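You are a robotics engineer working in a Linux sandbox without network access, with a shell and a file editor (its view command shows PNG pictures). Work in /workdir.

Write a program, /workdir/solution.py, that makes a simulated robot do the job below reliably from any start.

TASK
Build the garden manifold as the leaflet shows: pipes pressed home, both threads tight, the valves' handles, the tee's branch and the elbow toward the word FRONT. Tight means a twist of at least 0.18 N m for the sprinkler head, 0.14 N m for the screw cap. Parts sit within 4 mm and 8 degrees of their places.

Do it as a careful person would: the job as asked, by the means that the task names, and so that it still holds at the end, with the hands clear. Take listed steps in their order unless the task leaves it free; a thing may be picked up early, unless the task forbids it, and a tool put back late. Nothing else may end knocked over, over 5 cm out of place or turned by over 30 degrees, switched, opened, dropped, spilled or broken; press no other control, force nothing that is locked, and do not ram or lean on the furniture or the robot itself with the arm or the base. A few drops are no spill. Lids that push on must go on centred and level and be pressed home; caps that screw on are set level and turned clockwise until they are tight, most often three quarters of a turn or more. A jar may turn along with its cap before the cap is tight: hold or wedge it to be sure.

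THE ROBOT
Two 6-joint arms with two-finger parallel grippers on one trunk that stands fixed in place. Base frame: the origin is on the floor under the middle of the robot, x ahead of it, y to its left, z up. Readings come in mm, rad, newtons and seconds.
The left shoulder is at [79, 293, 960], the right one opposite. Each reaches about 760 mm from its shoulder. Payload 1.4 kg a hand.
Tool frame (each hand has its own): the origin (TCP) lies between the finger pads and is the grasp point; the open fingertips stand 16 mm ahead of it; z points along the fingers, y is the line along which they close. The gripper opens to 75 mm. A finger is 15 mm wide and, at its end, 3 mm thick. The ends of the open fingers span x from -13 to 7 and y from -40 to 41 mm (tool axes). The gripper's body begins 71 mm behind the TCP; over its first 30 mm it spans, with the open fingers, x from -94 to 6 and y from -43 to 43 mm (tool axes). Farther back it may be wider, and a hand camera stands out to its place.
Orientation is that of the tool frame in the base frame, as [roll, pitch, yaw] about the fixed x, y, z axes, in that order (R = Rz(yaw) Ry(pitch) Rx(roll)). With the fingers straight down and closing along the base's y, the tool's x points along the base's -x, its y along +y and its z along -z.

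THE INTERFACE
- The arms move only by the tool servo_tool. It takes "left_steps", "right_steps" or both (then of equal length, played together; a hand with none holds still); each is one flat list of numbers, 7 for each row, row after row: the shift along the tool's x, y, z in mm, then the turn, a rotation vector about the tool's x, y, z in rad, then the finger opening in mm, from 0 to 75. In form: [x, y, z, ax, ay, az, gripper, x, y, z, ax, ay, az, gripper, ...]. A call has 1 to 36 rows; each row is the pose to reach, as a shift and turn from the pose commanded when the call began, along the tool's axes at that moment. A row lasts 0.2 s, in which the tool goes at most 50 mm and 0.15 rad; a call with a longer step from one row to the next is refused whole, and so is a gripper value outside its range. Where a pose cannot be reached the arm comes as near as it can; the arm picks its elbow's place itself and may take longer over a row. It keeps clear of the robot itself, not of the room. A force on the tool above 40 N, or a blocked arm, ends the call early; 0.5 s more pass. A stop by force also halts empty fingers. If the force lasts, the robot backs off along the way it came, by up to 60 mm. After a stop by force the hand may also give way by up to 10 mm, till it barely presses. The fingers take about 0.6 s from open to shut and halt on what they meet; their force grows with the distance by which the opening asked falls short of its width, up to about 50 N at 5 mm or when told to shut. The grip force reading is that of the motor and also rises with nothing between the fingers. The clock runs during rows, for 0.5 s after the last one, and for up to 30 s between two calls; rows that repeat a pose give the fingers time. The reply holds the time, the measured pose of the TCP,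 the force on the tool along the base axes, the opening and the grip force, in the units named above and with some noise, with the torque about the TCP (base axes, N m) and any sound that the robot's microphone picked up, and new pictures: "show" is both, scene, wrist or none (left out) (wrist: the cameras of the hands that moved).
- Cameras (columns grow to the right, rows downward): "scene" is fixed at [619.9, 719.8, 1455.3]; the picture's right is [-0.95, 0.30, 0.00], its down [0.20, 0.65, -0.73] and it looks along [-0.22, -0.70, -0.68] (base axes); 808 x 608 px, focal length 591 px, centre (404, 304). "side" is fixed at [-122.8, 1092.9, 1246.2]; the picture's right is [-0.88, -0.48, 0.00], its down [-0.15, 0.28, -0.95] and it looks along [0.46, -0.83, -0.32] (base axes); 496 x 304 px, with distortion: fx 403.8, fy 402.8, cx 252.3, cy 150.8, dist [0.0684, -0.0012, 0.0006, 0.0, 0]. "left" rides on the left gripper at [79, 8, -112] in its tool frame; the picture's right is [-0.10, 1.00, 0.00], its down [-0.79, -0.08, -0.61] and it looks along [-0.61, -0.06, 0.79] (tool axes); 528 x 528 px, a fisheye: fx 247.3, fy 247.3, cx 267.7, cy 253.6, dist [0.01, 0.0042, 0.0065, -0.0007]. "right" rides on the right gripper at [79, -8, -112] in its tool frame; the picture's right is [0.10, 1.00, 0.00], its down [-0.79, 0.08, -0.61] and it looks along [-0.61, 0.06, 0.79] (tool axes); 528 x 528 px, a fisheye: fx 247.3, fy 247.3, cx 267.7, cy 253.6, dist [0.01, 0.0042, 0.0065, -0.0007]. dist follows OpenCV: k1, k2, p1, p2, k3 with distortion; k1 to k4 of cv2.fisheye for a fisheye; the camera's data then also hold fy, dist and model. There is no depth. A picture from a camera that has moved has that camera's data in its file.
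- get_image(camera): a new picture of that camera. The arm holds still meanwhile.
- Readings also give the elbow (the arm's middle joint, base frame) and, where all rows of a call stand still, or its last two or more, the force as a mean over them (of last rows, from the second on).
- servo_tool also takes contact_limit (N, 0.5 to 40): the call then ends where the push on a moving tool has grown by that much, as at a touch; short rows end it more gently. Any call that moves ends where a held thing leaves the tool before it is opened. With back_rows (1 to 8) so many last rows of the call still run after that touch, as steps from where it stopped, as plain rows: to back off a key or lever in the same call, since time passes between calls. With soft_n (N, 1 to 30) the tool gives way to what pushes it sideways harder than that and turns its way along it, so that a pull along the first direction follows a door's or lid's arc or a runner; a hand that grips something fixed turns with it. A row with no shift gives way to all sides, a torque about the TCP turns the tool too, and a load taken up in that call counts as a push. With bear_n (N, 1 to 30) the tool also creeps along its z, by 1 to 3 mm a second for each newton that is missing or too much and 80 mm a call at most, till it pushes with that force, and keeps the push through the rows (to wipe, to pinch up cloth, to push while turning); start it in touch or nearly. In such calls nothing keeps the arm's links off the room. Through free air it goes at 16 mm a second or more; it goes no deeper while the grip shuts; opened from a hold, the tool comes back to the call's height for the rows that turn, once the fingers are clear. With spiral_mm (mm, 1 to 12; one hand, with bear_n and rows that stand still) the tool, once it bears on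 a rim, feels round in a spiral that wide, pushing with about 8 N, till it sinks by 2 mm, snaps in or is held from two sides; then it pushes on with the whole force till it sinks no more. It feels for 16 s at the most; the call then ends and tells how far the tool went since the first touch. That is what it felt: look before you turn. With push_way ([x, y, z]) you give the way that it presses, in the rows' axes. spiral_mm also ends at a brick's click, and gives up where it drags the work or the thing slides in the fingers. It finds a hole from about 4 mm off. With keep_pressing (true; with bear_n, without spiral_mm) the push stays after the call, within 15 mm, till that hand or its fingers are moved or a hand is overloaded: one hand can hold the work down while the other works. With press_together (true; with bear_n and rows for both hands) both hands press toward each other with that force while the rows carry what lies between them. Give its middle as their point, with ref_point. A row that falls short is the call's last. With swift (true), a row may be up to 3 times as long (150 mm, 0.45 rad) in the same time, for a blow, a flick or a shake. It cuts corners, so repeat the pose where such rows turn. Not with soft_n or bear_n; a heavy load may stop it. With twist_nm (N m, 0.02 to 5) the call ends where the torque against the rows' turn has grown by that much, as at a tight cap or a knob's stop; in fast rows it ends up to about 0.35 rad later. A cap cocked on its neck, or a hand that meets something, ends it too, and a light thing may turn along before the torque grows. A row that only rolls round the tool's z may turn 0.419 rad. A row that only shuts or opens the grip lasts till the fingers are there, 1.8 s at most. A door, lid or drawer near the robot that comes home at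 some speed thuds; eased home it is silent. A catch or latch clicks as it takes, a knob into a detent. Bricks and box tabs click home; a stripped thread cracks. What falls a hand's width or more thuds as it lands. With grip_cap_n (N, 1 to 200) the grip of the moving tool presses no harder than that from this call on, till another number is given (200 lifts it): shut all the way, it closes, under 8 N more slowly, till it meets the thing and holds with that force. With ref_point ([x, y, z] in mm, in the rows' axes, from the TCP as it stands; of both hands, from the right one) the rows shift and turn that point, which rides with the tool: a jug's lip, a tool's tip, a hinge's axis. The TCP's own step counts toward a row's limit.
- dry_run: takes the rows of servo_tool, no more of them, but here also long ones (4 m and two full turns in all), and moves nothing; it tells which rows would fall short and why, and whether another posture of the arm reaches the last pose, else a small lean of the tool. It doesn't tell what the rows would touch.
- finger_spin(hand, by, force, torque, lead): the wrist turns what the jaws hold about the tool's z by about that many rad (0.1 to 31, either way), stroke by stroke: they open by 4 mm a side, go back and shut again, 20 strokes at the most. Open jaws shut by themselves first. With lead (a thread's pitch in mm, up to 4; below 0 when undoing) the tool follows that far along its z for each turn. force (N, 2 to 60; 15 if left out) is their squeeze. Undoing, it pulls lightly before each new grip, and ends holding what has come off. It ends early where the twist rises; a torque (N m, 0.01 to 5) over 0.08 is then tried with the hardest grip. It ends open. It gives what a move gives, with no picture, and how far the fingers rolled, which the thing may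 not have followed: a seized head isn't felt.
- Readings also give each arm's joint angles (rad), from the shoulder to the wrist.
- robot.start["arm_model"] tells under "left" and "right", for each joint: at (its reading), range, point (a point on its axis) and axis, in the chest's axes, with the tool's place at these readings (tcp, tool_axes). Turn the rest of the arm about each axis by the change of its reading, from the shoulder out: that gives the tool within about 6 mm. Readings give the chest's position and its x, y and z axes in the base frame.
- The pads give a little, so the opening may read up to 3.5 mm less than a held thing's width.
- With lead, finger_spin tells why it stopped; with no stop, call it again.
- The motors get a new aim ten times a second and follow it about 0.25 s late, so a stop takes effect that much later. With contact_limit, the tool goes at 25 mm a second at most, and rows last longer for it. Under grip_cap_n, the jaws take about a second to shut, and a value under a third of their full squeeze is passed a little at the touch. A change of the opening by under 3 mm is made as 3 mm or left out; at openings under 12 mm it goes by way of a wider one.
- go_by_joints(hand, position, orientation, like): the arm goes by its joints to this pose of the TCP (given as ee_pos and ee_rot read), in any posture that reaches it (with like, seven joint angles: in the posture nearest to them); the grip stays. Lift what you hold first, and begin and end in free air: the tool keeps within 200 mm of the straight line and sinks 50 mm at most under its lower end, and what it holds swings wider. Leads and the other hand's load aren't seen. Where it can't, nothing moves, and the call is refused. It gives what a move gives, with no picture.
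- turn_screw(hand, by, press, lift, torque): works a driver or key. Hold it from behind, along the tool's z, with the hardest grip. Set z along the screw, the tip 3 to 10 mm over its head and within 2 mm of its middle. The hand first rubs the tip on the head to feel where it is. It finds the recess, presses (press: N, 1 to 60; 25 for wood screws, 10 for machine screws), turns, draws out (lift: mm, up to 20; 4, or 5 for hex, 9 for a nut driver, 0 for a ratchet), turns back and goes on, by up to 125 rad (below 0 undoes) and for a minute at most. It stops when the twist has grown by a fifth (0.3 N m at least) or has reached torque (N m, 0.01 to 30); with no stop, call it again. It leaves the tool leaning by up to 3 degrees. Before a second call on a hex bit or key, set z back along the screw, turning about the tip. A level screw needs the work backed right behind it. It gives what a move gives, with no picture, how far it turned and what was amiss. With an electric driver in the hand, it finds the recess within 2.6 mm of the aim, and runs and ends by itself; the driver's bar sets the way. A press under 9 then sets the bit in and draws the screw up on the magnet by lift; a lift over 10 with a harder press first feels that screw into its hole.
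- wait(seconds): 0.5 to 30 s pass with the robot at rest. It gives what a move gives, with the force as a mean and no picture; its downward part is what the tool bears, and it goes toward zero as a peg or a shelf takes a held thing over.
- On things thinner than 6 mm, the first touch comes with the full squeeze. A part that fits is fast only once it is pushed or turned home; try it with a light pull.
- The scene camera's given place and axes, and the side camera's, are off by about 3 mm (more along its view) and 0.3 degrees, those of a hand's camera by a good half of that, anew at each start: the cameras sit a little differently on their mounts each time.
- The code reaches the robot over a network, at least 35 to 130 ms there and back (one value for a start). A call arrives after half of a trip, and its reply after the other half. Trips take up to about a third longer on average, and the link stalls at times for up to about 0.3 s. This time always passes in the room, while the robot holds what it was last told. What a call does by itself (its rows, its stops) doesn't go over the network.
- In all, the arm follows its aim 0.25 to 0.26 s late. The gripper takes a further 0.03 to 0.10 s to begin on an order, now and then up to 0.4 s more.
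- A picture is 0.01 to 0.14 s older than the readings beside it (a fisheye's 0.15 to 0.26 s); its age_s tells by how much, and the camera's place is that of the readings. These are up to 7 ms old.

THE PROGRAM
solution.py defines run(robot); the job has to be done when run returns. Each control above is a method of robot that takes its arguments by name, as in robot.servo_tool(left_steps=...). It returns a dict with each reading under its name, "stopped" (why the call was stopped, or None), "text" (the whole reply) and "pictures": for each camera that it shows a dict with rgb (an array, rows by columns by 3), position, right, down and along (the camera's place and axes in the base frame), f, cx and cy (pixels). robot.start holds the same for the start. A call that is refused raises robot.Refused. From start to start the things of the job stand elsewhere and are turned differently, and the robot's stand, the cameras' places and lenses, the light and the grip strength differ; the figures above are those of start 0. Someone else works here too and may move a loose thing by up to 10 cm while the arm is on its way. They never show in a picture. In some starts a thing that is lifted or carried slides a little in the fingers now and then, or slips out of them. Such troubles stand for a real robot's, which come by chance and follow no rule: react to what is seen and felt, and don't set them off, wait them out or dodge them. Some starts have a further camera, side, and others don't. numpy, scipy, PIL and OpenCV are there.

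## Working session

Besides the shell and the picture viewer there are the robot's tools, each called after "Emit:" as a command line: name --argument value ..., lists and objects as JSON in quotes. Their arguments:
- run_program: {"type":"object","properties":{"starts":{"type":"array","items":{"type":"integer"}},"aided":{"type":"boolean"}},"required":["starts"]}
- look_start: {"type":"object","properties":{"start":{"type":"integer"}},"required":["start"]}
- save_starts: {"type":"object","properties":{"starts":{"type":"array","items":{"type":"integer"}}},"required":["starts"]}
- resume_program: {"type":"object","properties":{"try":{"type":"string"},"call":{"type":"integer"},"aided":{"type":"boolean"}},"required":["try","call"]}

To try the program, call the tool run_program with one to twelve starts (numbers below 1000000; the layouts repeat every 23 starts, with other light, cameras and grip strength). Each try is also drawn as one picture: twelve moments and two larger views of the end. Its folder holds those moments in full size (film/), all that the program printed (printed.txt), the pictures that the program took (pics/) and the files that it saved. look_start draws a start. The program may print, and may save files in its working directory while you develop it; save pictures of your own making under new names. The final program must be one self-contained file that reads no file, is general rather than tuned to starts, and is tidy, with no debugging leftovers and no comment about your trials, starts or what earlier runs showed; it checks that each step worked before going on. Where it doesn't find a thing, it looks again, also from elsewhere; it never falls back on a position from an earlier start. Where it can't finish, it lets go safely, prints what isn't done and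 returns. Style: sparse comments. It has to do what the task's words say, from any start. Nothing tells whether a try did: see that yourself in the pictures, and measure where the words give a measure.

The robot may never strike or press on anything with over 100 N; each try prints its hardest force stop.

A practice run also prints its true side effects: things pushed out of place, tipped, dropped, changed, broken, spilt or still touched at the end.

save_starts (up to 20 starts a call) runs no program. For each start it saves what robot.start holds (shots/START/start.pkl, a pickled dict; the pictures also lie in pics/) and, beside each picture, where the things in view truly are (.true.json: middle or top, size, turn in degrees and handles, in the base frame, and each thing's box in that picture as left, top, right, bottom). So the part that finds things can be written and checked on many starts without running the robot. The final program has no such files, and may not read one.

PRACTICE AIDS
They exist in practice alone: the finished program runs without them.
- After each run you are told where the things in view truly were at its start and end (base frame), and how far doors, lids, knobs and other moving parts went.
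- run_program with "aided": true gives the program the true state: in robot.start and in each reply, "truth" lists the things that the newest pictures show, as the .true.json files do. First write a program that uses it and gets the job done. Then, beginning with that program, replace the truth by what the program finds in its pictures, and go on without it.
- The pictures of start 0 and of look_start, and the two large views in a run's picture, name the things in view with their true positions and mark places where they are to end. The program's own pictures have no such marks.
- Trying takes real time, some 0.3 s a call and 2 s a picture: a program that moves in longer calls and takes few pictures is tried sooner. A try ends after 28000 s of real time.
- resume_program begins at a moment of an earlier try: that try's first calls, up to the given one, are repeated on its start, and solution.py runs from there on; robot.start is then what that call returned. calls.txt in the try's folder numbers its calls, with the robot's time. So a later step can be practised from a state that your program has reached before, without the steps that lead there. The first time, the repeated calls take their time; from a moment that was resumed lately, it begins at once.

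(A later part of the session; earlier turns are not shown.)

```bash
cd /workdir; cat src/p_hands.py src/q_fit.py
```

```text
# ---------------------------------------------------------------- taking, carrying and setting down

# a thing is plainly there where its sureness is over SURE
SURE, SQUASH = 0.1, 1.5
SLIDE = spread((0.7, 0.3, 0.7), (0.7, 2, 0.7))


class Hands(Cell):
    """Moves one part at a time, watching it with the hands' cameras."""

    def sureness(self, body, *views):
        return sureness(body, views, self.world.bodies)

    def move(self, arm, *poses, **options):
        if not arm.go(*poses, **options) or arm.strained():
            raise Trouble('the %s hand has met something' % arm.hand)

    def close_in(self, arm, aim, tolerance):
        """Goes to a pose that is worked out anew after each look."""
        for attempt in range(3):
            if norm(offset(arm.T, aim())[:3]) > tolerance + 0.3 * attempt:
                self.move(arm, aim(), pace=12, look=True)

    def in_hand(self, arm, part, covariance):
        """A covariance about the TCP as one of the held part."""
        A = about(-apply(inverse(arm.T), part.T[:3, 3]))
        return A @ covariance @ A.T

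    def reach_for(self, arm, part, grip, opening):
        """Brings the open fingers round the part."""
        self.trying = [(arm, part.T @ grip)]
        self.travel(arm, part.T @ grip @ pose([0, 0, -BACK]), opening, look=True)
        if missing(part, [arm.view], self.world.bodies):
            if not part.holder:
                self.disown(part)
            raise Trouble('the %s is not where it was' % part.name)
        self.just_found = []
        self.move(arm, part.T @ grip @ pose([0, 0, -12]), pace=12, look=True)
        self.close_in(arm, lambda: part.T @ grip, 1.2)

    def pinch(self, arm, part, width):
        soft = part.name == 'washer'
        arm.hold(width - SQUASH if soft else 0, rows=1)
        arm.hold()
        if not -4.5 < arm.gap - width < (1 if soft else 2.5):
            self.let_go(arm, width + PLAY)
            if not part.holder:
                self.mislay(part)
            raise Trouble('the fingers missed the ' + part.name)
        arm.width = arm.gap

    def grasp(self, arm, part, grip, width):
        """Shuts the fingers on the part, which centres it between them."""
        miss = offset(inverse(arm.T) @ part.T @ grip, np.eye(4))
        self.pinch(arm, part, width)
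        part.T = arm.T @ nudged(np.eye(4), miss * [1, 0, 1, 0, 1, 0]) @ inverse(grip)
        self.world.put(part, part.T, self.in_hand(arm, part, spread((1, 0.7, 1), (1.5, 2, 1.5))), arm)

    def grab(self, part, station, side, k, g):
        arm, width, rise = self.arms[side], station.grips.widths[g], station.rise[k, g]
        grip = inverse(station.poses[k]) @ shifted(station.tools[k, g], (rise + 2 * (rise > 0)) * UP)
        self.world.put(part, station.poses[k], about_middle(part, AT_REST), part.holder)
        self.reach_for(arm, part, grip, width + station.play[side, k, g])
        gap = headway(arm.T, arm.gap, self.world.bodies)
        if part.name == 'washer' and gap < 6:
            # it is so thin that its height is felt, by the fingertips on the top below it
            arm.touch(shifted(part.T @ grip, (arm.T[2, 3] - (part.T @ grip)[2, 3] - gap - 2.5) * UP))
            part.T = shifted(part.T, min(headway(arm.T, arm.gap, self.world.bodies), 1) * UP)
        self.grasp(arm, part, grip, width)

    def take(self, part, station, side, k, g):
        self.grab(part, station, side, k, g)
        arm = part.holder
        arm.go(shifted(arm.T, LIFT * UP), pace=10)
        self.watch(arm)
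        if part.name == 'washer' and self.sureness(part, arm.view) < SURE / 2:
            self.mislay(part)
            raise Trouble('the washer has not come along')

    def mislay(self, part):
        self.last_seen[part] = part.centre
        self.ghosts += [part] * isinstance(part.holder, Body)
        self.world.forget(part)

    def disown(self, part):
        """Gives a part up; if it has only just been found, that was some other thing."""
        self.decoys += [copy(part)] * (part in self.just_found)
        self.mislay(part)

    def watch(self, arm):
        """Makes sure how the part sits between the fingers, where it may have slid; returns whether it is seen."""
        part = self.held(arm)
        sinking = np.r_[arm.T[2, :3], 0, 0, 0]
        self.world.doubt(part, self.in_hand(arm, part, SLIDE + 2 * np.outer(sinking, sinking)))
        expected = inverse(arm.T) @ part.T
        arm.look()
        if arm.gap < arm.width - 6:
            self.mislay(part)
            raise Trouble('the %s has slipped from the fingers' % part.name)
        views = self.second_look(arm)
        if self.sureness(part, *views) < SURE * len(views):
            self.regain(arm, part, expected, views)
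        return not missing(part, views, self.world.bodies)

    def regain(self, arm, part, expected, views):
        """Looks for the part in all the ways in which it could be between the fingers."""
        angles = np.radians(np.arange(-90, 91, 6))
        poses = arm.T @ turn(1, angles) @ expected
        shifts = np.array([(x, 0, z) for x in range(-24, 25, 2) for z in range(-24, 25, 2)]) @ arm.T[:3, :3].T
        scores = sum(templates_of(part.name).scores(Clues(view, []), poses, np.array([shifts] * len(poses))) for view in views)
        others, pads = [body for body in self.world.bodies if body is not part], carried(arm.T, finger_balls(arm.gap) - [0, 0, 4, 0])
        best, bar = None, max(self.sureness(part, *views) + 0.12, SURE)
        for k in np.argsort(-scores.max(1))[:8]:
            shift = shifts[scores[k].argmax()]
            body = Body(part.name, part.shape, shifted(poses[k], shift))
            refine(body, views, others, spread(1.5, 3))
            score = sureness(body, views, others) - 0.1 * abs(angles[k]) - 0.004 * norm(shift)
            if score > bar and abs(clearance(pads, [body])) < 2.5 and all(overlap(body, other) < 0.05 for other in others):
                best, bar = body, score
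        if best:
            self.world.put(part, best.T, self.in_hand(arm, best, 2 * SLIDE), arm)
            arm.look()
            views[:] = self.second_look(arm)

    def let_go(self, arm, opening, back=BACK):
        """Opens the fingers and draws them back."""
        if norm(arm.force) > 6:
            arm.relax()
        arm.hold(min(opening, OPEN), rows=1)
        if back:
            arm.go(shifted(arm.T @ pose([0, 0, -back]), 3 * UP), pace=12, look=True)

    def set_down(self, part, station, side, k, g):
        arm = self.arms[side]

        def aim(height):
            return shifted(station.poses[k], (height + station.rise[k, g]) * UP) @ inverse(part.T) @ arm.T

        self.trying = [(arm, aim(0))]
        self.travel(arm, aim(LIFT))
        self.watch(arm)
        arm.go(aim(6), pace=12, look=True)
        arm.touch(aim(-3))
        self.world.put(part, station.poses[k], about_middle(part, AT_REST))
        self.let_go(arm, arm.gap + station.play[side, k, g])

    def put_away(self, arm):
        """Sets what the hand has on a free spot, and looks for it there anew."""
        part, side = self.held(arm), self.arms.index(arm)
        stations = resting_stations(self, Grips(part))
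        while part.holder:
            station = min(stations, key=lambda station: station.best[side, -1] + station.extra, default=None)
            if station is None or np.isinf(station.best[side, -1]):
                self.lay_down(arm)
            elif station.check(*station.choose(side, -1)):
                self.set_down(part, station, *station.choose(side, -1))
        self.mislay(part)
        self.search([part], around(part.centre, 60))

    def lay_down(self, arm):
        """Lets go of the part as low over the table as the grip allows, however it comes to lie."""
        part, obstacles, options = self.held(arm), self.in_way_of(arm), []
        local, load = inverse(arm.T) @ part.T, self.load(arm, arm.gap + PLAY)
        for spot, swing, tilt in product(self.spots, (-0.5, 0, 0.5), np.arange(-0.3, 1.4, 0.15)):
            T = leaning(bearing(arm, spot) + swing, tilt)
            T = shifted(T, spot - apply(T @ local, part.shape.centre))
            T = shifted(T, (1 + TABLE_Z - (carried(T, load) @ [0, 0, 1, -1]).min()) * UP)
            q, margin = arm.joints(np.array([T, shifted(T, LIFT * UP), T @ pose([0, 0, -BACK])]))
            body = Body(part.name, part.shape, T @ local)
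            if margin.min() > 0.08 and clearance(carried(T, load), obstacles, -np.inf) > 15 and room(arm, q, load, obstacles)[1:].min() > 10:
                options.append((body.centre[2] + 10 * np.exp((self.table[0, 0] + 45 - spot[0]) / 30), T))
        if not options:
            raise Trouble('no way to set down the ' + part.name)
        T = min(options, key=lambda option: option[0])[1]
        self.travel(arm, shifted(T, LIFT * UP))
        arm.go(shifted(T, 6 * UP), pace=12)
        arm.touch(shifted(T, -2 * UP))
        self.mislay(part)
        self.let_go(arm, arm.gap + PLAY)


# ---------------------------------------------------------------- putting a part in its place and making it fast

NUDGE = spread((1.2, 1.2, 0.05), (0.15, 0.15, 0.3))
ASIDE = np.stack(np.meshgrid(*[np.arange(-4, 4.1, 0.25)] * 2), -1)
GUIDED = spread((0.6, 0.6, 99), (1, 1, 999))
TIGHT, ASKEW = 0.3, 3.5 * DEG


class Fitter(Hands):

    def review(self, arm, goal):
        """Looks at the part and at the header, both of which a touch may have shifted."""
        self.world.doubt(self.header, NUDGE)
        seen = self.watch(arm)
        views = [arm.view] + [eye.view for eye in self.arms if eye is self.watcher]
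        if self.sureness(self.header, *views) < SURE / 2 > self.sureness(goal.parent, *views):
            self.mislay(self.header)
            raise Trouble('the header is not where it was')
        if not seen:
            raise Trouble('the %s is not seen between the fingers' % self.held(arm).name)

    def review_guided(self, goal):
        """The same where the part is on its way down its place."""
        part = goal.part
        self.world.doubt(self.header, NUDGE)
        self.world.doubt(part, self.in_hand(part.holder, part, SLIDE))
        self.world.measure(part, goal.on_axis(part), self.world.sensitivity(goal.parent), GUIDED)
        part.holder.look()
        self.second_look(part.holder)

    def enter(self, goal, part, side, k):
        """Taps the part onto its mouth, each time where the mouth is then likeliest to be, till it goes in."""
        arm = self.arms[side]

        def aim(height, aside=(0, 0)):
            return shifted(goal.seat() @ SPINS[k], [*aside, goal.depth + height]) @ inverse(part.T) @ arm.T

        self.trying = [(arm, aim(goal.drop - goal.depth))]
        self.travel(arm, aim(HOVER), look=True)
        self.stand_by(arm, part, goal.parent)
        creep, belief = np.zeros(2), (1 + dot(ASIDE, ASIDE) / 1.5) ** -2
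        for _ in range(8):
            self.review(arm, goal)
            self.move(arm, aim(8), pace=6, look=True)
            self.second_look(arm)
            for _ in range(3):
                aside = ASIDE.reshape(-1, 2)[cv2.GaussianBlur(belief, (0, 0), 2.5).argmax()]
                for _ in range(3):
                    arm.go(shifted(arm.T, 4 * UP), aim(12, aside - creep), aim(3.5, aside - creep), pace=4)
                    over = goal.miss(part)[:2]
                    creep += 0.6 * np.clip(over - aside, -2, 2)
                    if norm(over - aside) < 0.7:
                        break
                arm.touch(shifted(arm.T, -(goal.miss(part)[2] + 4.5) * UP))
                *landed, height = goal.miss(part)
                if height > -3 and part.name != 'washer':
                    arm.touch(shifted(arm.T, -UP), force=4)
                    height = goal.miss(part)[2] + arm.flex(4)
                if (height < -3 or part.name == 'washer') and norm(goal.miss(part)[:2]) < 4.5:
                    goal.part, goal.snapped, arm.sounds = part, False, ''
                    return
                off = ASIDE - (2 * over + landed) / 3
                belief *= 1 - 0.75 * np.exp(-dot(off, off) / 0.8)
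            self.move(arm, shifted(arm.T, 6 * UP), aim(18), pace=6)
        raise Trouble('the %s does not go into its place' % part.name)

    def find_fitted(self, goal, views):
        """Finds how a fitted part is turned, or the washer caught; returns whether the part may be there."""
        part, riders = goal.part, [(body, body.T) for body in self.parts if body.holder is goal.part]
        others, poses = [body for body in self.world.bodies if body is not part], [part.T]
        if HOLDS[part.name][0] == 1:
            poses += list(part.T @ turn(2, np.radians(np.arange(8, 360, 8))))
        if part.name == 'washer':
            leans = turn(2, np.arange(8) * np.pi / 4) @ turn(1, 18 * DEG)
            poses = [goal.seat(), goal.on_axis(part, 0), *goal.on_axis(part, -4) @ leans]
        body = max((Body(part.name, part.shape, T) for T in poses), key=lambda body: evidence(body, views, others)[0])
        refine(body, views, others, spread((0.7, 0.7, 1.5), (0.7, 0.7, 6)))
        if sureness(body, views, others) > SURE / 2:
            self.world.put(part, goal.on_axis(body), spread(0.4, (0.5, 0.5, 2)), goal.parent)
            for rider, T in riders:
                self.world.put(rider, T, spread(0.4, (0.5, 0.5, 2)), part)
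        return not missing(body, views, others)

    def leave(self, goal, height=None, back=BACK):
        """Lets go of the part, which stays on the manifold with its foot at this height."""
        part = goal.part
        arm = part.holder
        arm.relax()
        self.world.put(part, goal.on_axis(part, height), spread((0.3, 0.3, 0.7), (0.5, 0.5, 5)), goal.parent)
        self.world.doubt(self.header, NUDGE)
        self.let_go(arm, arm.gap + PLAY, back)
        if back and not self.find_fitted(goal, self.second_look(arm)):
            raise Trouble('the %s is not seen in its place' % part.name)

    def back_out(self, goal, reason):
        part, goal.part = goal.part, None
        part.holder.go(shifted(part.holder.T, (25 - min(goal.miss(part)[2], 0)) * UP), pace=6)
        raise Trouble('the %s %s' % (part.name, reason))

    def sink(self, goal):
        """Lets the part slide down as far as it goes with little force."""
        part, arm = goal.part, goal.part.holder
        for force in (0, 4, 8):
            arm.touch(goal.on_axis(part, -goal.depth) @ inverse(part.T) @ arm.T, force=force)
            if goal.miss(part)[2] < 3 - goal.depth or norm(goal.miss(part)[:2]) > 6:
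                break
        self.review_guided(goal)
        if goal.miss(part)[2] > -8:
            self.back_out(goal, 'sticks on its way in')

    def turn_part(self, goal, angle, force=0.0):
        part, arm = goal.part, goal.part.holder
        angles = np.linspace(0, angle, int(abs(angle) / 0.08) + 2)[1:]
        return arm.touch(*goal.on_axis(part) @ turn(2, angles) @ inverse(part.T) @ arm.T, force=force, pace=20)

    def regrip(self, goal, angle):
        """Takes the part anew, in the best way to turn it by the angle and then press it."""
        part = goal.part
        if isinstance(part.holder, Arm):
            self.leave(goal, -goal.depth)
            angle = -goal.askew(part)
        grips, poses = Grips(part), part.T @ kind_of(part.name).alike[:HOLDS[part.name][0]]
        for share in (1, 0.5, 0.2):
            stations = [Station(self, grips, poses @ turn(2, turned), 0, work, tilts=(0, 100))
                        for turned, work in ((0, 0), (share * angle, 2))]
            cost, choice = cheapest(stations)
            if np.isfinite(cost):
                self.grab(part, stations[0], *choice)
                part.holder.sounds = ''
                return
        raise Trouble('no way to take hold of the ' + part.name)

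    def face_front(self, goal):
        for _ in range(10):
            angle = -goal.askew(goal.part)
            if abs(angle) < 2 * DEG:
                return
            if abs(angle) > 8 * DEG:
                if abs(self.free_turn(goal)) < 7 * DEG:
                    self.regrip(goal, angle)
                angle = self.free_turn(goal) or np.clip(angle, -7 * DEG, 7 * DEG)
            self.turn_part(goal, angle)
            self.review_guided(goal)
        if abs(goal.askew(goal.part)) > 5 * DEG:
            raise Trouble('the %s does not turn to the front' % goal.name)

    def free_turn(self, goal):
        """How far the hand can turn the part toward the front as it holds it."""
        part, arm, angles = goal.part, goal.part.holder, np.linspace(0, -goal.askew(goal.part), 13)
        q, margin = arm.joints(goal.on_axis(part) @ turn(2, angles) @ inverse(part.T) @ arm.T)
        obstacles = [body for body in self.in_way_of(arm) if body is not part]
        gaps = room(arm, q, np.vstack([finger_balls(arm.gap)[ROOTS], PALM, WRIST, CAMERA]), obstacles)
        free = (margin > min(margin[0] - 0.01, 0.05)) & (gaps > min(gaps[0] - 1, 4))
        return angles[np.cumprod(free).sum() - 1]

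    def press(self, goal):
        """Presses harder and harder till the part is home."""
        arm = goal.part.holder
        q, forces = arm.q, list(range(12, 41, 4))
        while True:
            goal.snapped |= 'snap' in arm.sounds
            if goal.home() or not forces or arm.stopped:
                return
            if goal.miss(goal.part)[2] < -goal.depth - 12:
                self.back_out(goal, 'has missed its place')
            arm.pulse(q, forces.pop(0))

    def press_home(self, goal):
        part = goal.part
        for _ in range(4):
            if not isinstance(part.holder, Arm):
                if goal.home() and abs(goal.askew(part)) < ASKEW:
                    return
                self.regrip(goal, -goal.askew(part))
            self.sink(goal)
            self.face_front(goal)
            self.press(goal)
            self.leave(goal, -goal.depth if goal.home() else None)
        raise Trouble('the %s does not stay in its place' % goal.name)

    def seat_washer(self, goal):
        """Circles the washer down round the thread, and drops it from there."""
        part = goal.part
        for _ in range(4):
            if not isinstance(part.holder, Arm):
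                if goal.miss(part)[2] < 4 - goal.depth:
                    return
                self.regrip(goal, 0)
            arm, top = part.holder, goal.miss(part)[2]
            circles = [shifted(goal.on_axis(part, top + (goal.drop - goal.depth - top) * s), 6 * s * (1 - s) * turn(2, 20 * s)[:3, 0])
                       for s in np.linspace(0, 1, 21)[1:]]
            arm.touch(*np.array(circles) @ inverse(part.T) @ arm.T)
            self.world.doubt(part, self.in_hand(arm, part, spread((1, 0.5, 1), (2, 6, 2))))
            self.review(arm, goal)
            if goal.miss(part)[2] > -3 or norm(goal.miss(part)[:2]) > 3.5:
                self.back_out(goal, 'has not gone over the thread')
            self.leave(goal, -goal.depth)
        raise Trouble('the washer does not lie on its seat')

    def screw_tight(self, goal):
        part, below = goal.part, goal.parent
        if isinstance(part.holder, Arm):
            part.holder.touch(shifted(part.holder.T, -2 * UP), force=3)
            self.turn_part(goal, -0.2, 3)
            self.leave(goal)
        turns = Station(self, Grips(part), goal.seat() @ NOTCHES, 0, 0.3, tilts=(0, 100))
        if below is self.header:
            return self.tighten(goal, turns, *widest_sweep(turns.checked()))
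        # the adaptor would turn along on its pipe, so the other hand holds it
        holds = Station(self, Grips(below), below.T @ kind_of(below.name).alike, 0, tilts=(90, 115))
        worth, sweep, hold = steadied_sweep(turns, holds)
        if np.isinf(worth):
            raise Trouble('no way to hold the %s and turn the %s' % (below.name, part.name))
        arm, width = self.arms[hold[0]], holds.grips.widths[hold[2]]
        self.reach_for(arm, below, inverse(below.T) @ holds.tools[hold[1:]], width + holds.play[hold])
        self.pinch(arm, below, width)
        self.parked.add(arm)
        self.watcher = arm
        try:
            self.tighten(goal, turns, worth, sweep)
        finally:
            self.parked.discard(arm)
            self.watcher = None
            self.let_go(arm, width + holds.play[hold])

    def tighten(self, goal, station, worth, sweep):
        """Turns the part clockwise, stroke by stroke, till two strokes in a row have ended on a high twist."""
        if np.isinf(worth):
            raise Trouble('no way to turn the ' + goal.name)
        part, (side, k, g, steps) = goal.part, sweep
        arm, grip, width = self.arms[side], station.grips.tools[g], station.grips.widths[g]
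        free, tight = [0.06] * 3, 0

        def turned():
            return (k * NOTCH - goal.spin(part) + 1) % (2 * np.pi) - 1

        def rewind():
            self.world.put(part, goal.on_axis(part) @ turn(2, turned()), spread(0.5, (1, 1, 0.1)), goal.parent)

        def stroke(rise):
            rises = [rise]
            while turned() < steps * NOTCH - 0.05 and len(rises) < 30:
                self.turn_part(goal, -min(0.1 if rises[-1] > 0.12 else 0.35, steps * NOTCH - turned()), 3)
                rises.append(arm.torque[2] - np.median(free))
                # a weak grip slips before the full twist is reached
                if rises[-1] > TIGHT or (len(rises) > 4 and min(rises[-4:]) > 0.7 * TIGHT):
                    return True, rises[-1]
                free.extend([arm.torque[2]] * int(rises[-1] < 0.12))
            return False, rises[-1]

        rewind()
        self.reach_for(arm, part, grip, width + PLAY)
        rise = 0.0
        for _ in range(int(10 * np.pi / (steps * NOTCH)) + 2):
            self.grasp(arm, part, grip, width)
            firm, rise = stroke(rise)
            tight = (tight + 1) * firm
            self.leave(goal, back=BACK * (tight > 1))
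            if tight > 1:
                if goal.miss(part)[2] > 3 - goal.depth:
                    raise Trouble('the %s jams before it is down' % part.name)
                return
            self.move(arm, shifted(arm.T, 4 * UP))
            way = shifted(part.T, 4 * UP) @ turn(2, np.linspace(0, turned(), steps + 1)) @ grip
            rewind()
            self.move(arm, *way[1:], look=True)
            self.close_in(arm, lambda: part.T @ grip, 1.8)
        raise Trouble('the %s does not get tight' % part.name)
```

```bash
cd /workdir; cat src/r_job.py src/h_arm.py
```

```text
# ---------------------------------------------------------------- the job

class Job(Fitter):

    def __init__(self, robot):
        super().__init__(robot)
        self.goals, tops = [], {}
        for name, outlet in LEAFLET:
            self.goals.append(Goal(self.header, name, outlet, tops.get(outlet)))
            if name != 'washer':
                tops[outlet] = self.goals[-1]

    def advance(self, goal):
        """Takes a part that suits the goal one step nearer to it."""
        for arm in self.arms:
            if self.held(arm) and self.held(arm).name != goal.name:
                self.put_away(arm)
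        parts = [part for part in self.parts if isinstance(part.holder, Arm)]
        parts = parts or [part for part in self.loose() if part.name == goal.name]
        if not parts:
            return self.seek(goal.name)
        (_, route), part = min(((plan(self, part, goal), part) for part in parts), key=lambda option: option[0][0])
        if not route:
            if part in self.just_found:
                self.disown(part)
            elif not part.holder and self.make_room(part):
                return
            raise Trouble('no way to bring the %s to its place' % goal.name)
        station, (side, k, grip) = route[0]
        if not part.holder:
            self.take(part, station, side, k, grip)
        elif station.work:
            self.enter(goal, part, side, k)
        else:
            self.set_down(part, station, side, k, grip)

    def make_room(self, part):
        """Takes away a neighbour that may be in the way of taking this part."""
        for other in sorted(self.loose(), key=lambda other: norm(other.centre - part.centre))[1:]:
            if norm(other.centre - part.centre) < 130:
                start = start_station(self, Grips(other))
                cost, choice = cheapest([start])
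                if np.isfinite(cost):
                    self.take(other, start, *choice)
                    return True

    def seek(self, name):
        """Looks for a missing part where it was last seen, and then all over the table."""
        parts = [part for part in self.parts if part.name == name and part not in self.world.bodies]
        areas = [around(self.last_seen[part], 135) for part in parts if part in self.last_seen]
        (x0, y0), (x1, y1) = self.table
        areas += [np.array([[x0, y], [x1, y + (y1 - y0) / 3]]) for y in np.linspace(y0, y1, 4)[:3]]
        for area in areas:
            lost = self.search(parts, area)
            self.just_found = [part for part in parts if part not in lost]
            if self.just_found:
                return
        self.decoys = []
        raise Trouble('the %s was not found' % name)

    def recover(self, goal):
        """After a mishap, frees the hands from the manifold and makes sure where things are."""
        touched = goal.part is not None
        for arm in self.arms:
            part = self.held(arm)
            touched |= norm(apply(inverse(self.header.T), arm.T[:3, 3]) / (330, 150, 350)) < 1
            if part and arm.gap < arm.width - 6:
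                self.mislay(part)
            elif part and part is goal.part:
                with suppress(Trouble):
                    self.leave(goal)
            elif arm.strained() or (part and norm(goal.miss(part)) < 20):
                with suppress(NoWay):
                    arm.go(shifted(arm.T @ pose([0, 0, 0 if part else -BACK]), 20 * UP), pace=6)
            if not self.held(arm) and arm.opening < 35:
                arm.hold(45, rows=1)
        if touched or self.header not in self.world.bodies:
            self.find_header()
            self.inspect(goal.outlet)
        for arm in self.arms:
            if self.held(arm) and goal.troubles % 2 == 0:
                self.put_away(arm)

    def inspect(self, outlet):
        """Looks from two sides at what stands on an outlet; the goals that are not met are open again."""
        goals = [goal for goal in self.goals if goal.outlet == outlet and goal.part in self.world.bodies
                 and isinstance(goal.part.holder, Body)]
        if not goals:
            return
        self.world.doubt(self.header, NUDGE)
        views = self.look_at([(goals[-1].part.T[:3, 3] - 15 * UP, swing, 0.6, 170) for swing in (-0.5, 0.5)])
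        seen = False
        for goal in goals[::-1]:
            seen |= goal.snapped
            if not seen or HOLDS[goal.name][0] == 1:
                seen = self.find_fitted(goal, views) or seen
            if not seen:
                self.mislay(goal.part)
            goal.done = goal.done and seen and abs(goal.askew(goal.part)) < ASKEW + DEG

    def install(self, goal):
        mishap, self.failed = False, []
        for _ in range(60):
            try:
                if mishap:
                    mishap = False
                    self.recover(goal)
                if goal.parent not in self.world.bodies:
                    return
                if goal.part not in self.world.bodies:
                    goal.part = None
                    self.advance(goal)
                    continue
                {'screw cap': self.screw_tight, 'sprinkler head': self.screw_tight,
                 'washer': self.seat_washer}.get(goal.name, self.press_home)(goal)
                goal.done = True
                return
            except Trouble:
                mishap, goal.troubles = True, goal.troubles + 1
                self.failed, self.trying = self.failed + self.trying, []
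                if goal.troubles > 11:
                    raise
        raise Trouble('the %s does not get to its place' % goal.name)

    def survey(self):
        self.find_boards()
        self.search_boards()
        self.find_header()
        for name in sorted({part.name for part in self.parts if part not in self.world.bodies}):
            with suppress(Trouble):
                self.seek(name)

    def open_goals(self):
        return [goal for goal in self.goals if not goal.done]

    def build(self):
        for _ in range(4):
            while self.open_goals():
                self.install(self.open_goals()[0])
            for outlet in range(len(OUTLETS)):
                self.inspect(outlet)
            if not self.open_goals():
                return
        raise Trouble('the parts do not stay in their places')

    def withdraw(self):
        """Sets down what a hand still has, and takes both hands away."""
        for arm in self.arms:
            if self.held(arm):
                with suppress(Trouble):
                    self.put_away(arm)
        for arm in self.arms:
            self.park(arm)


def run(robot):
    job = Job(robot)
    for steps in ((job.survey, job.build), (job.withdraw,)):
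        try:
            for step in steps:
                step()
        except (Trouble, robot.Refused) as trouble:
            print('Stopped: %s.' % trouble)
    if job.open_goals():
        print('Not done: %s.' % ', '.join(goal.name for goal in job.open_goals()))


# ---------------------------------------------------------------- an arm

FLEX = 1 / 450
GIVE = 1 / np.array([80.0, 80, 80, 11, 11, 11]) + FLEX
BACKLASH = np.array([0.155, 0.03, 0.015, 0.005, 0.058, 0.03]) * DEG
DRIFT = spread(0.35, 0.09)
OPEN, EXCESS_WEIGHT = 75.0, 1.2
# the forearm, the wrist and the camera, each in the frame of its link
LIMBS = {2: Shape(lathe([(0, FOREARM, 45, 45, ROBOT)], axis=unit((-60, 0, 245)))),
         3: Shape(lathe([(-100, 40, 42, 42, ROBOT)]) + lathe([(0, 102, 36, 36, ROBOT)], (0, 0, -70), (1, 0, 0))),
         6: Shape(box((-8, 105), (-26, 26), (-142, -90), ROBOT))}


def read_pose(reply, hand):
    return pose(reply[hand + '_ee_pos'], Rotation.from_euler('xyz', reply[hand + '_ee_rot']).as_matrix())


class Arm:
    """Takes and gives true poses; its errors are part of the world's state."""

    def __init__(self, robot, world, hand):
        self.robot, self.world, self.hand = robot, world, hand
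        self.q = solve_joints(hand, read_pose(robot.start, hand))[0]
        self.command, self.lash = self.q.copy(), np.zeros(6)
        self.gap, self.opening = robot.start[hand + '_finger_gap'], OPEN
        self.mount = inverse(read_pose(robot.start, hand)) @ View(robot.start['pictures'][hand]).T
        self.palette = self.view = self.stopped = self.leant = self.width = None
        self.force = self.torque = np.zeros(3)
        self.unsure, self.sounds, self.support = np.ones(6), '', {}
        # the joints' zero errors are taken to cancel at the tool where it points down
        down = solve_joints(hand, pose([380, 250 * SIDES[hand], 880]) @ FINGERS_DOWN)[0]
        tie = np.vstack([np.eye(6), -jacobian(hand, down)[:3]])
        zero = np.array([0.4, 0.7, 0.4, 3, 2.5, 3]) * DEG
        slots = world.extend(tie @ [0, 0.5 * DEG, 0, 0, 0, 0], tie * zero ** 2 @ tie.T + np.diag([0] * 6 + [16] * 3))
        self.zero, self.base = slots[:6], slots[6:]
        self.sag = world.extend(np.array([0, 1.5, 1, 1.7, 2.4, 0]) * DEG, np.diag(np.array([0, 1, 1, 0.5, 0.5, 0]) * DEG) ** 2)
        self.drift = world.extend(np.zeros(6), DRIFT)
        self.seat = world.extend(np.zeros(6), spread((1.3, 1.3, 2.3), 0.18))
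        self.T = self.true_pose(self.q, self.lash)
        world.arms[hand] = self

    def levers(self, q):
        """The hand's lever about each joint, in metres."""
        frames = links(self.hand, q)
        mass = (frames[6] @ [-44, 0, -90, 1])[..., :3]
        return np.stack([dot(frame[..., :3, k], np.cross(mass - frame[..., :3, 3], -UP))
                         for frame, k in zip(frames, JOINT_AXES)], -1) / 1000

    def errors(self, q, lash):
        return self.world.x[self.zero] + self.world.x[self.sag] * self.levers(q) - BACKLASH * lash

    def true_pose(self, q, lash):
        x = self.world.x
        return nudged(shifted(links(self.hand, q + self.errors(q, lash))[6], x[self.base]), x[self.drift])

    def joints(self, T):
        """Readings at which the tool truly is at T, and the margin to the arm's limits."""
        x = self.world.x
        undone = pose(T[..., :3, 3] - x[self.base] - x[self.drift[:3]],
                      Rotation.from_rotvec(-x[self.drift[3:]]).as_matrix() @ T[..., :3, :3])
        q, margin = solve_joints(self.hand, undone)
        q = q - self.errors(q - x[self.zero], 0)
        inside = np.minimum(np.minimum(q - JOINT_LOW, JOINT_HIGH - q).min(-1), q[..., 2] - FOREARM_BEND - 0.2)
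        return q, np.minimum(margin + 0.03, inside)

    def camera(self, T=None):
        step = self.world.x[self.seat]
        return (self.T if T is None else T) @ self.mount @ nudged(np.eye(4), step)

    def sensitivity(self, camera=False):
        S, A = np.zeros((6, len(self.world.x))), about(self.T[:3, 3])
        J = A @ jacobian(self.hand, self.q + self.world.x[self.zero])
        S[:, self.zero], S[:, self.sag], S[:3, self.base], S[:, self.drift] = J, J * self.levers(self.q), np.eye(3), A
        if camera:
            T = self.camera()
            S[:, self.seat] = about(T[:3, 3]) @ both_axes(T)
        return S

    def hand_body(self, own):
        return Body('hand', gripper(round(self.gap), own), self.T, self)

    def bulk(self, q, gap):
        """The arm as an obstacle to the other one."""
        frames = links(self.hand, q)[:6] + [self.true_pose(q, 0)]
        return [Body('arm', shape, frames[k]) for k, shape in [*LIMBS.items(), (6, gripper(round(gap)))]]

    def note(self, reply, passed=()):
        """Takes in the readings after a call that led through the joint angles passed."""
        q, world = solve_joints(self.hand, read_pose(reply, self.hand))[0], self.world
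        path = np.diff(np.vstack([self.q, *passed, q]), axis=0)
        for step in path:
            self.lash = np.clip(self.lash + step / (0.1 * DEG), -1, 1)
        kept = np.exp(-(np.abs(path).sum(0) @ [500, 500, 400, 200, 150, 100]) / 80)
        world.x[self.drift] *= kept
        world.P[self.drift] *= kept
        world.P[:, self.drift] *= kept
        world.P[np.ix_(self.drift, self.drift)] += (1 - kept ** 2) * DRIFT
        self.q, self.gap = q, reply[self.hand + '_finger_gap']
        self.force = np.array(reply[self.hand + '_wrist_force'])
        self.torque = np.array(reply[self.hand + '_wrist_torque'])
        world.refresh()

    def take_in(self, picture):
        view = View(picture)
        view.T = self.camera()
        view.palette = self.palette = self.palette or Palette(table_white(view))
        return view

    def friction(self, q):
        """How far each joint trails its command while it moves."""
        band = np.array([0.24, 0.06, 0.40, 0.32, 0.31, 0.31])
        band[1] += 1.6 * abs(self.levers(q)[1])
        return band * DEG

    def lead(self, q, force):
        """How far the command has to lead each joint for the tool to push with this force."""
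        return GIVE * (jacobian(self.hand, q)[:3].T @ force) / 1000

    def flex(self, force):
        """How far the readings sink under a downward push while the tool stays."""
        return force * FLEX * norm(jacobian(self.hand, self.q)[2]) ** 2 / 1000

    def send(self, commands, passed=(), opening=None, look=False, **options):
        """Plays rows of commanded joint angles; returns whether the arm got through them."""
        opening = self.opening if opening is None else opening
        letting_go, self.opening = self.opening == 0 < opening, opening
        rows, stride = [self.command], 2.9 if options.get('swift') else 1.0
        for command in commands:
            step = offset(*links(self.hand, np.array([command, rows[-1]]))[6])
            rows += list(np.linspace(rows[-1], command, int(max(norm(step[:3]) / 44, norm(step[3:]) / 0.13) / stride) + 2)[1:])
        chunks = np.array_split(rows[1:] + rows[-1:] * (2 if look else 0), len(rows) // 34 + 1)
        for chunk in chunks:
            steps = inverse(links(self.hand, self.command)[6]) @ links(self.hand, chunk)[6]
            rows = np.c_[steps[:, :3, 3], Rotation.from_matrix(steps[:, :3, :3]).as_rotvec(), [opening] * len(steps)]
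            reply = self.robot.servo_tool(**{self.hand + '_steps': np.round(rows, 5).ravel().tolist()}, **options,
                                          **({'show': 'wrist'} if look and chunk is chunks[-1] else {}))
            self.command, self.stopped, self.leant = chunk[-1], reply['stopped'], 'leant on' in reply['text']
            self.sounds += ' ' + str(reply.get('heard', ''))
            short = any(float(mm) > 2 for mm in re.findall(r'short by ([\d.]+) mm', reply['text']))
            if self.stopped or short:
                break
        self.note(reply, () if self.stopped else passed)
        if self.stopped or short or letting_go:
            self.command, self.unsure = self.q + EXCESS_WEIGHT * GIVE * self.levers(self.q), np.ones(6)
        if short and not self.stopped:
            raise NoWay('the %s arm has fallen short' % self.hand)
        if look and self.stopped:
            self.look()
        elif look:
            self.view = self.take_in(reply['pictures'][self.hand])
            self.support = self.world.observe(self, self.view)
        return not self.stopped

    def strained(self):
        return norm(self.force) > 11 or norm(self.torque) > 0.45 or self.leant

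    def look(self):
        stopped = self.stopped
        self.hold(rows=1, look=True)
        self.stopped = stopped

    def rows(self, path, pace, force=np.zeros(3)):
        """Commands along a path of joint angles, ahead of it by the joints' friction and by a push."""
        rows, start = [], self.q
        way = np.clip((self.command - self.q - self.lead(self.q, force)) / self.friction(self.q), -1, 1)
        for end in path:
            step = offset(*links(self.hand, np.array([end, start]))[6])
            count = int(max(norm(step[:3]) / pace, max(norm(step[3:]), np.abs(end - start).max()) / 0.1)) + 1
            ahead = np.sign(end - start)
            way = ahead + (way - ahead) * np.exp(-np.abs(end - start) / (0.1 * DEG))
            rows += list(np.linspace(start, end, count + 1)[1:] + self.friction(end) * way + self.lead(end, force))
            start = end
        return np.array(rows), way

    def follow(self, path, pace=30.0, **options):
        """Moves through free air along a path of joint angles."""
        before, (rows, way) = self.q, self.rows(path, pace)
        if not self.send(np.vstack([rows, rows[-1]]), path[:-1], **options):
            return False
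        # the true command is not reported, so it is inferred from where the joints come to rest
        if norm(self.force) < 5:
            band = self.friction(self.q)
            moved = (np.abs(way) > 0.9) & ((self.q - before) * way > 0.15 * DEG)
            error = self.q + band * np.where(moved, way, np.clip((self.command - self.q) / band, -1.2, 1.2)) - self.command
            self.command = self.command + error * np.maximum(self.unsure, 0.3)
            self.unsure = np.where(moved, self.unsure / (1 + self.unsure), self.unsure)
        return True

    def line(self, *poses):
        """Joint angles along straight lines through the poses."""
        points, start = [], self.T
        for T in poses:
            step = offset(T, start)
            count = int(max(norm(step[:3]) / 12, norm(step[3:]) / 0.09)) + 1
            points += [nudged(start, step * k / count) for k in range(1, count + 1)]
            start = T
        return self.joints(np.array(points))[0]

    def go(self, *poses, **options):
        return self.follow(self.line(*poses), **options)

    def touch(self, *poses, force=0.0, pace=3.0, **options):
        """Moves slowly where the hand may meet something, and presses down with this force."""
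        path = self.line(*poses)
        rows = self.rows(path, pace, -force * UP)[0]
        return self.send(np.vstack([rows, rows[-1]]), path[:-1], **options)

    def relax(self):
        """Takes back any push, so that the hand does not spring when it lets go."""
        self.touch(self.T)
        for _ in range(3):
            if norm(self.force) > 6:
                self.command, self.unsure = self.q + self.lead(self.q, -0.6 * self.force), np.ones(6)
                self.touch(self.T)

    def pulse(self, q, force, stay=3):
        """Presses down for a moment from the joint angles q."""
        top, rest = (q + self.lead(q, -push * UP) for push in (force, 2))
        count = max(4, int(norm(offset(*links(self.hand, np.array([top, q]))[6])[:3]) / 32) + 1)
        return self.send(np.vstack([np.linspace(self.command, top, count + 1)[1:], [top] * stay,
                                    np.linspace(top, rest, count + 1)[1:]]))

    def hold(self, opening=None, rows=2, **options):
        return self.send(np.array([self.command] * rows), opening=opening, **options)
```

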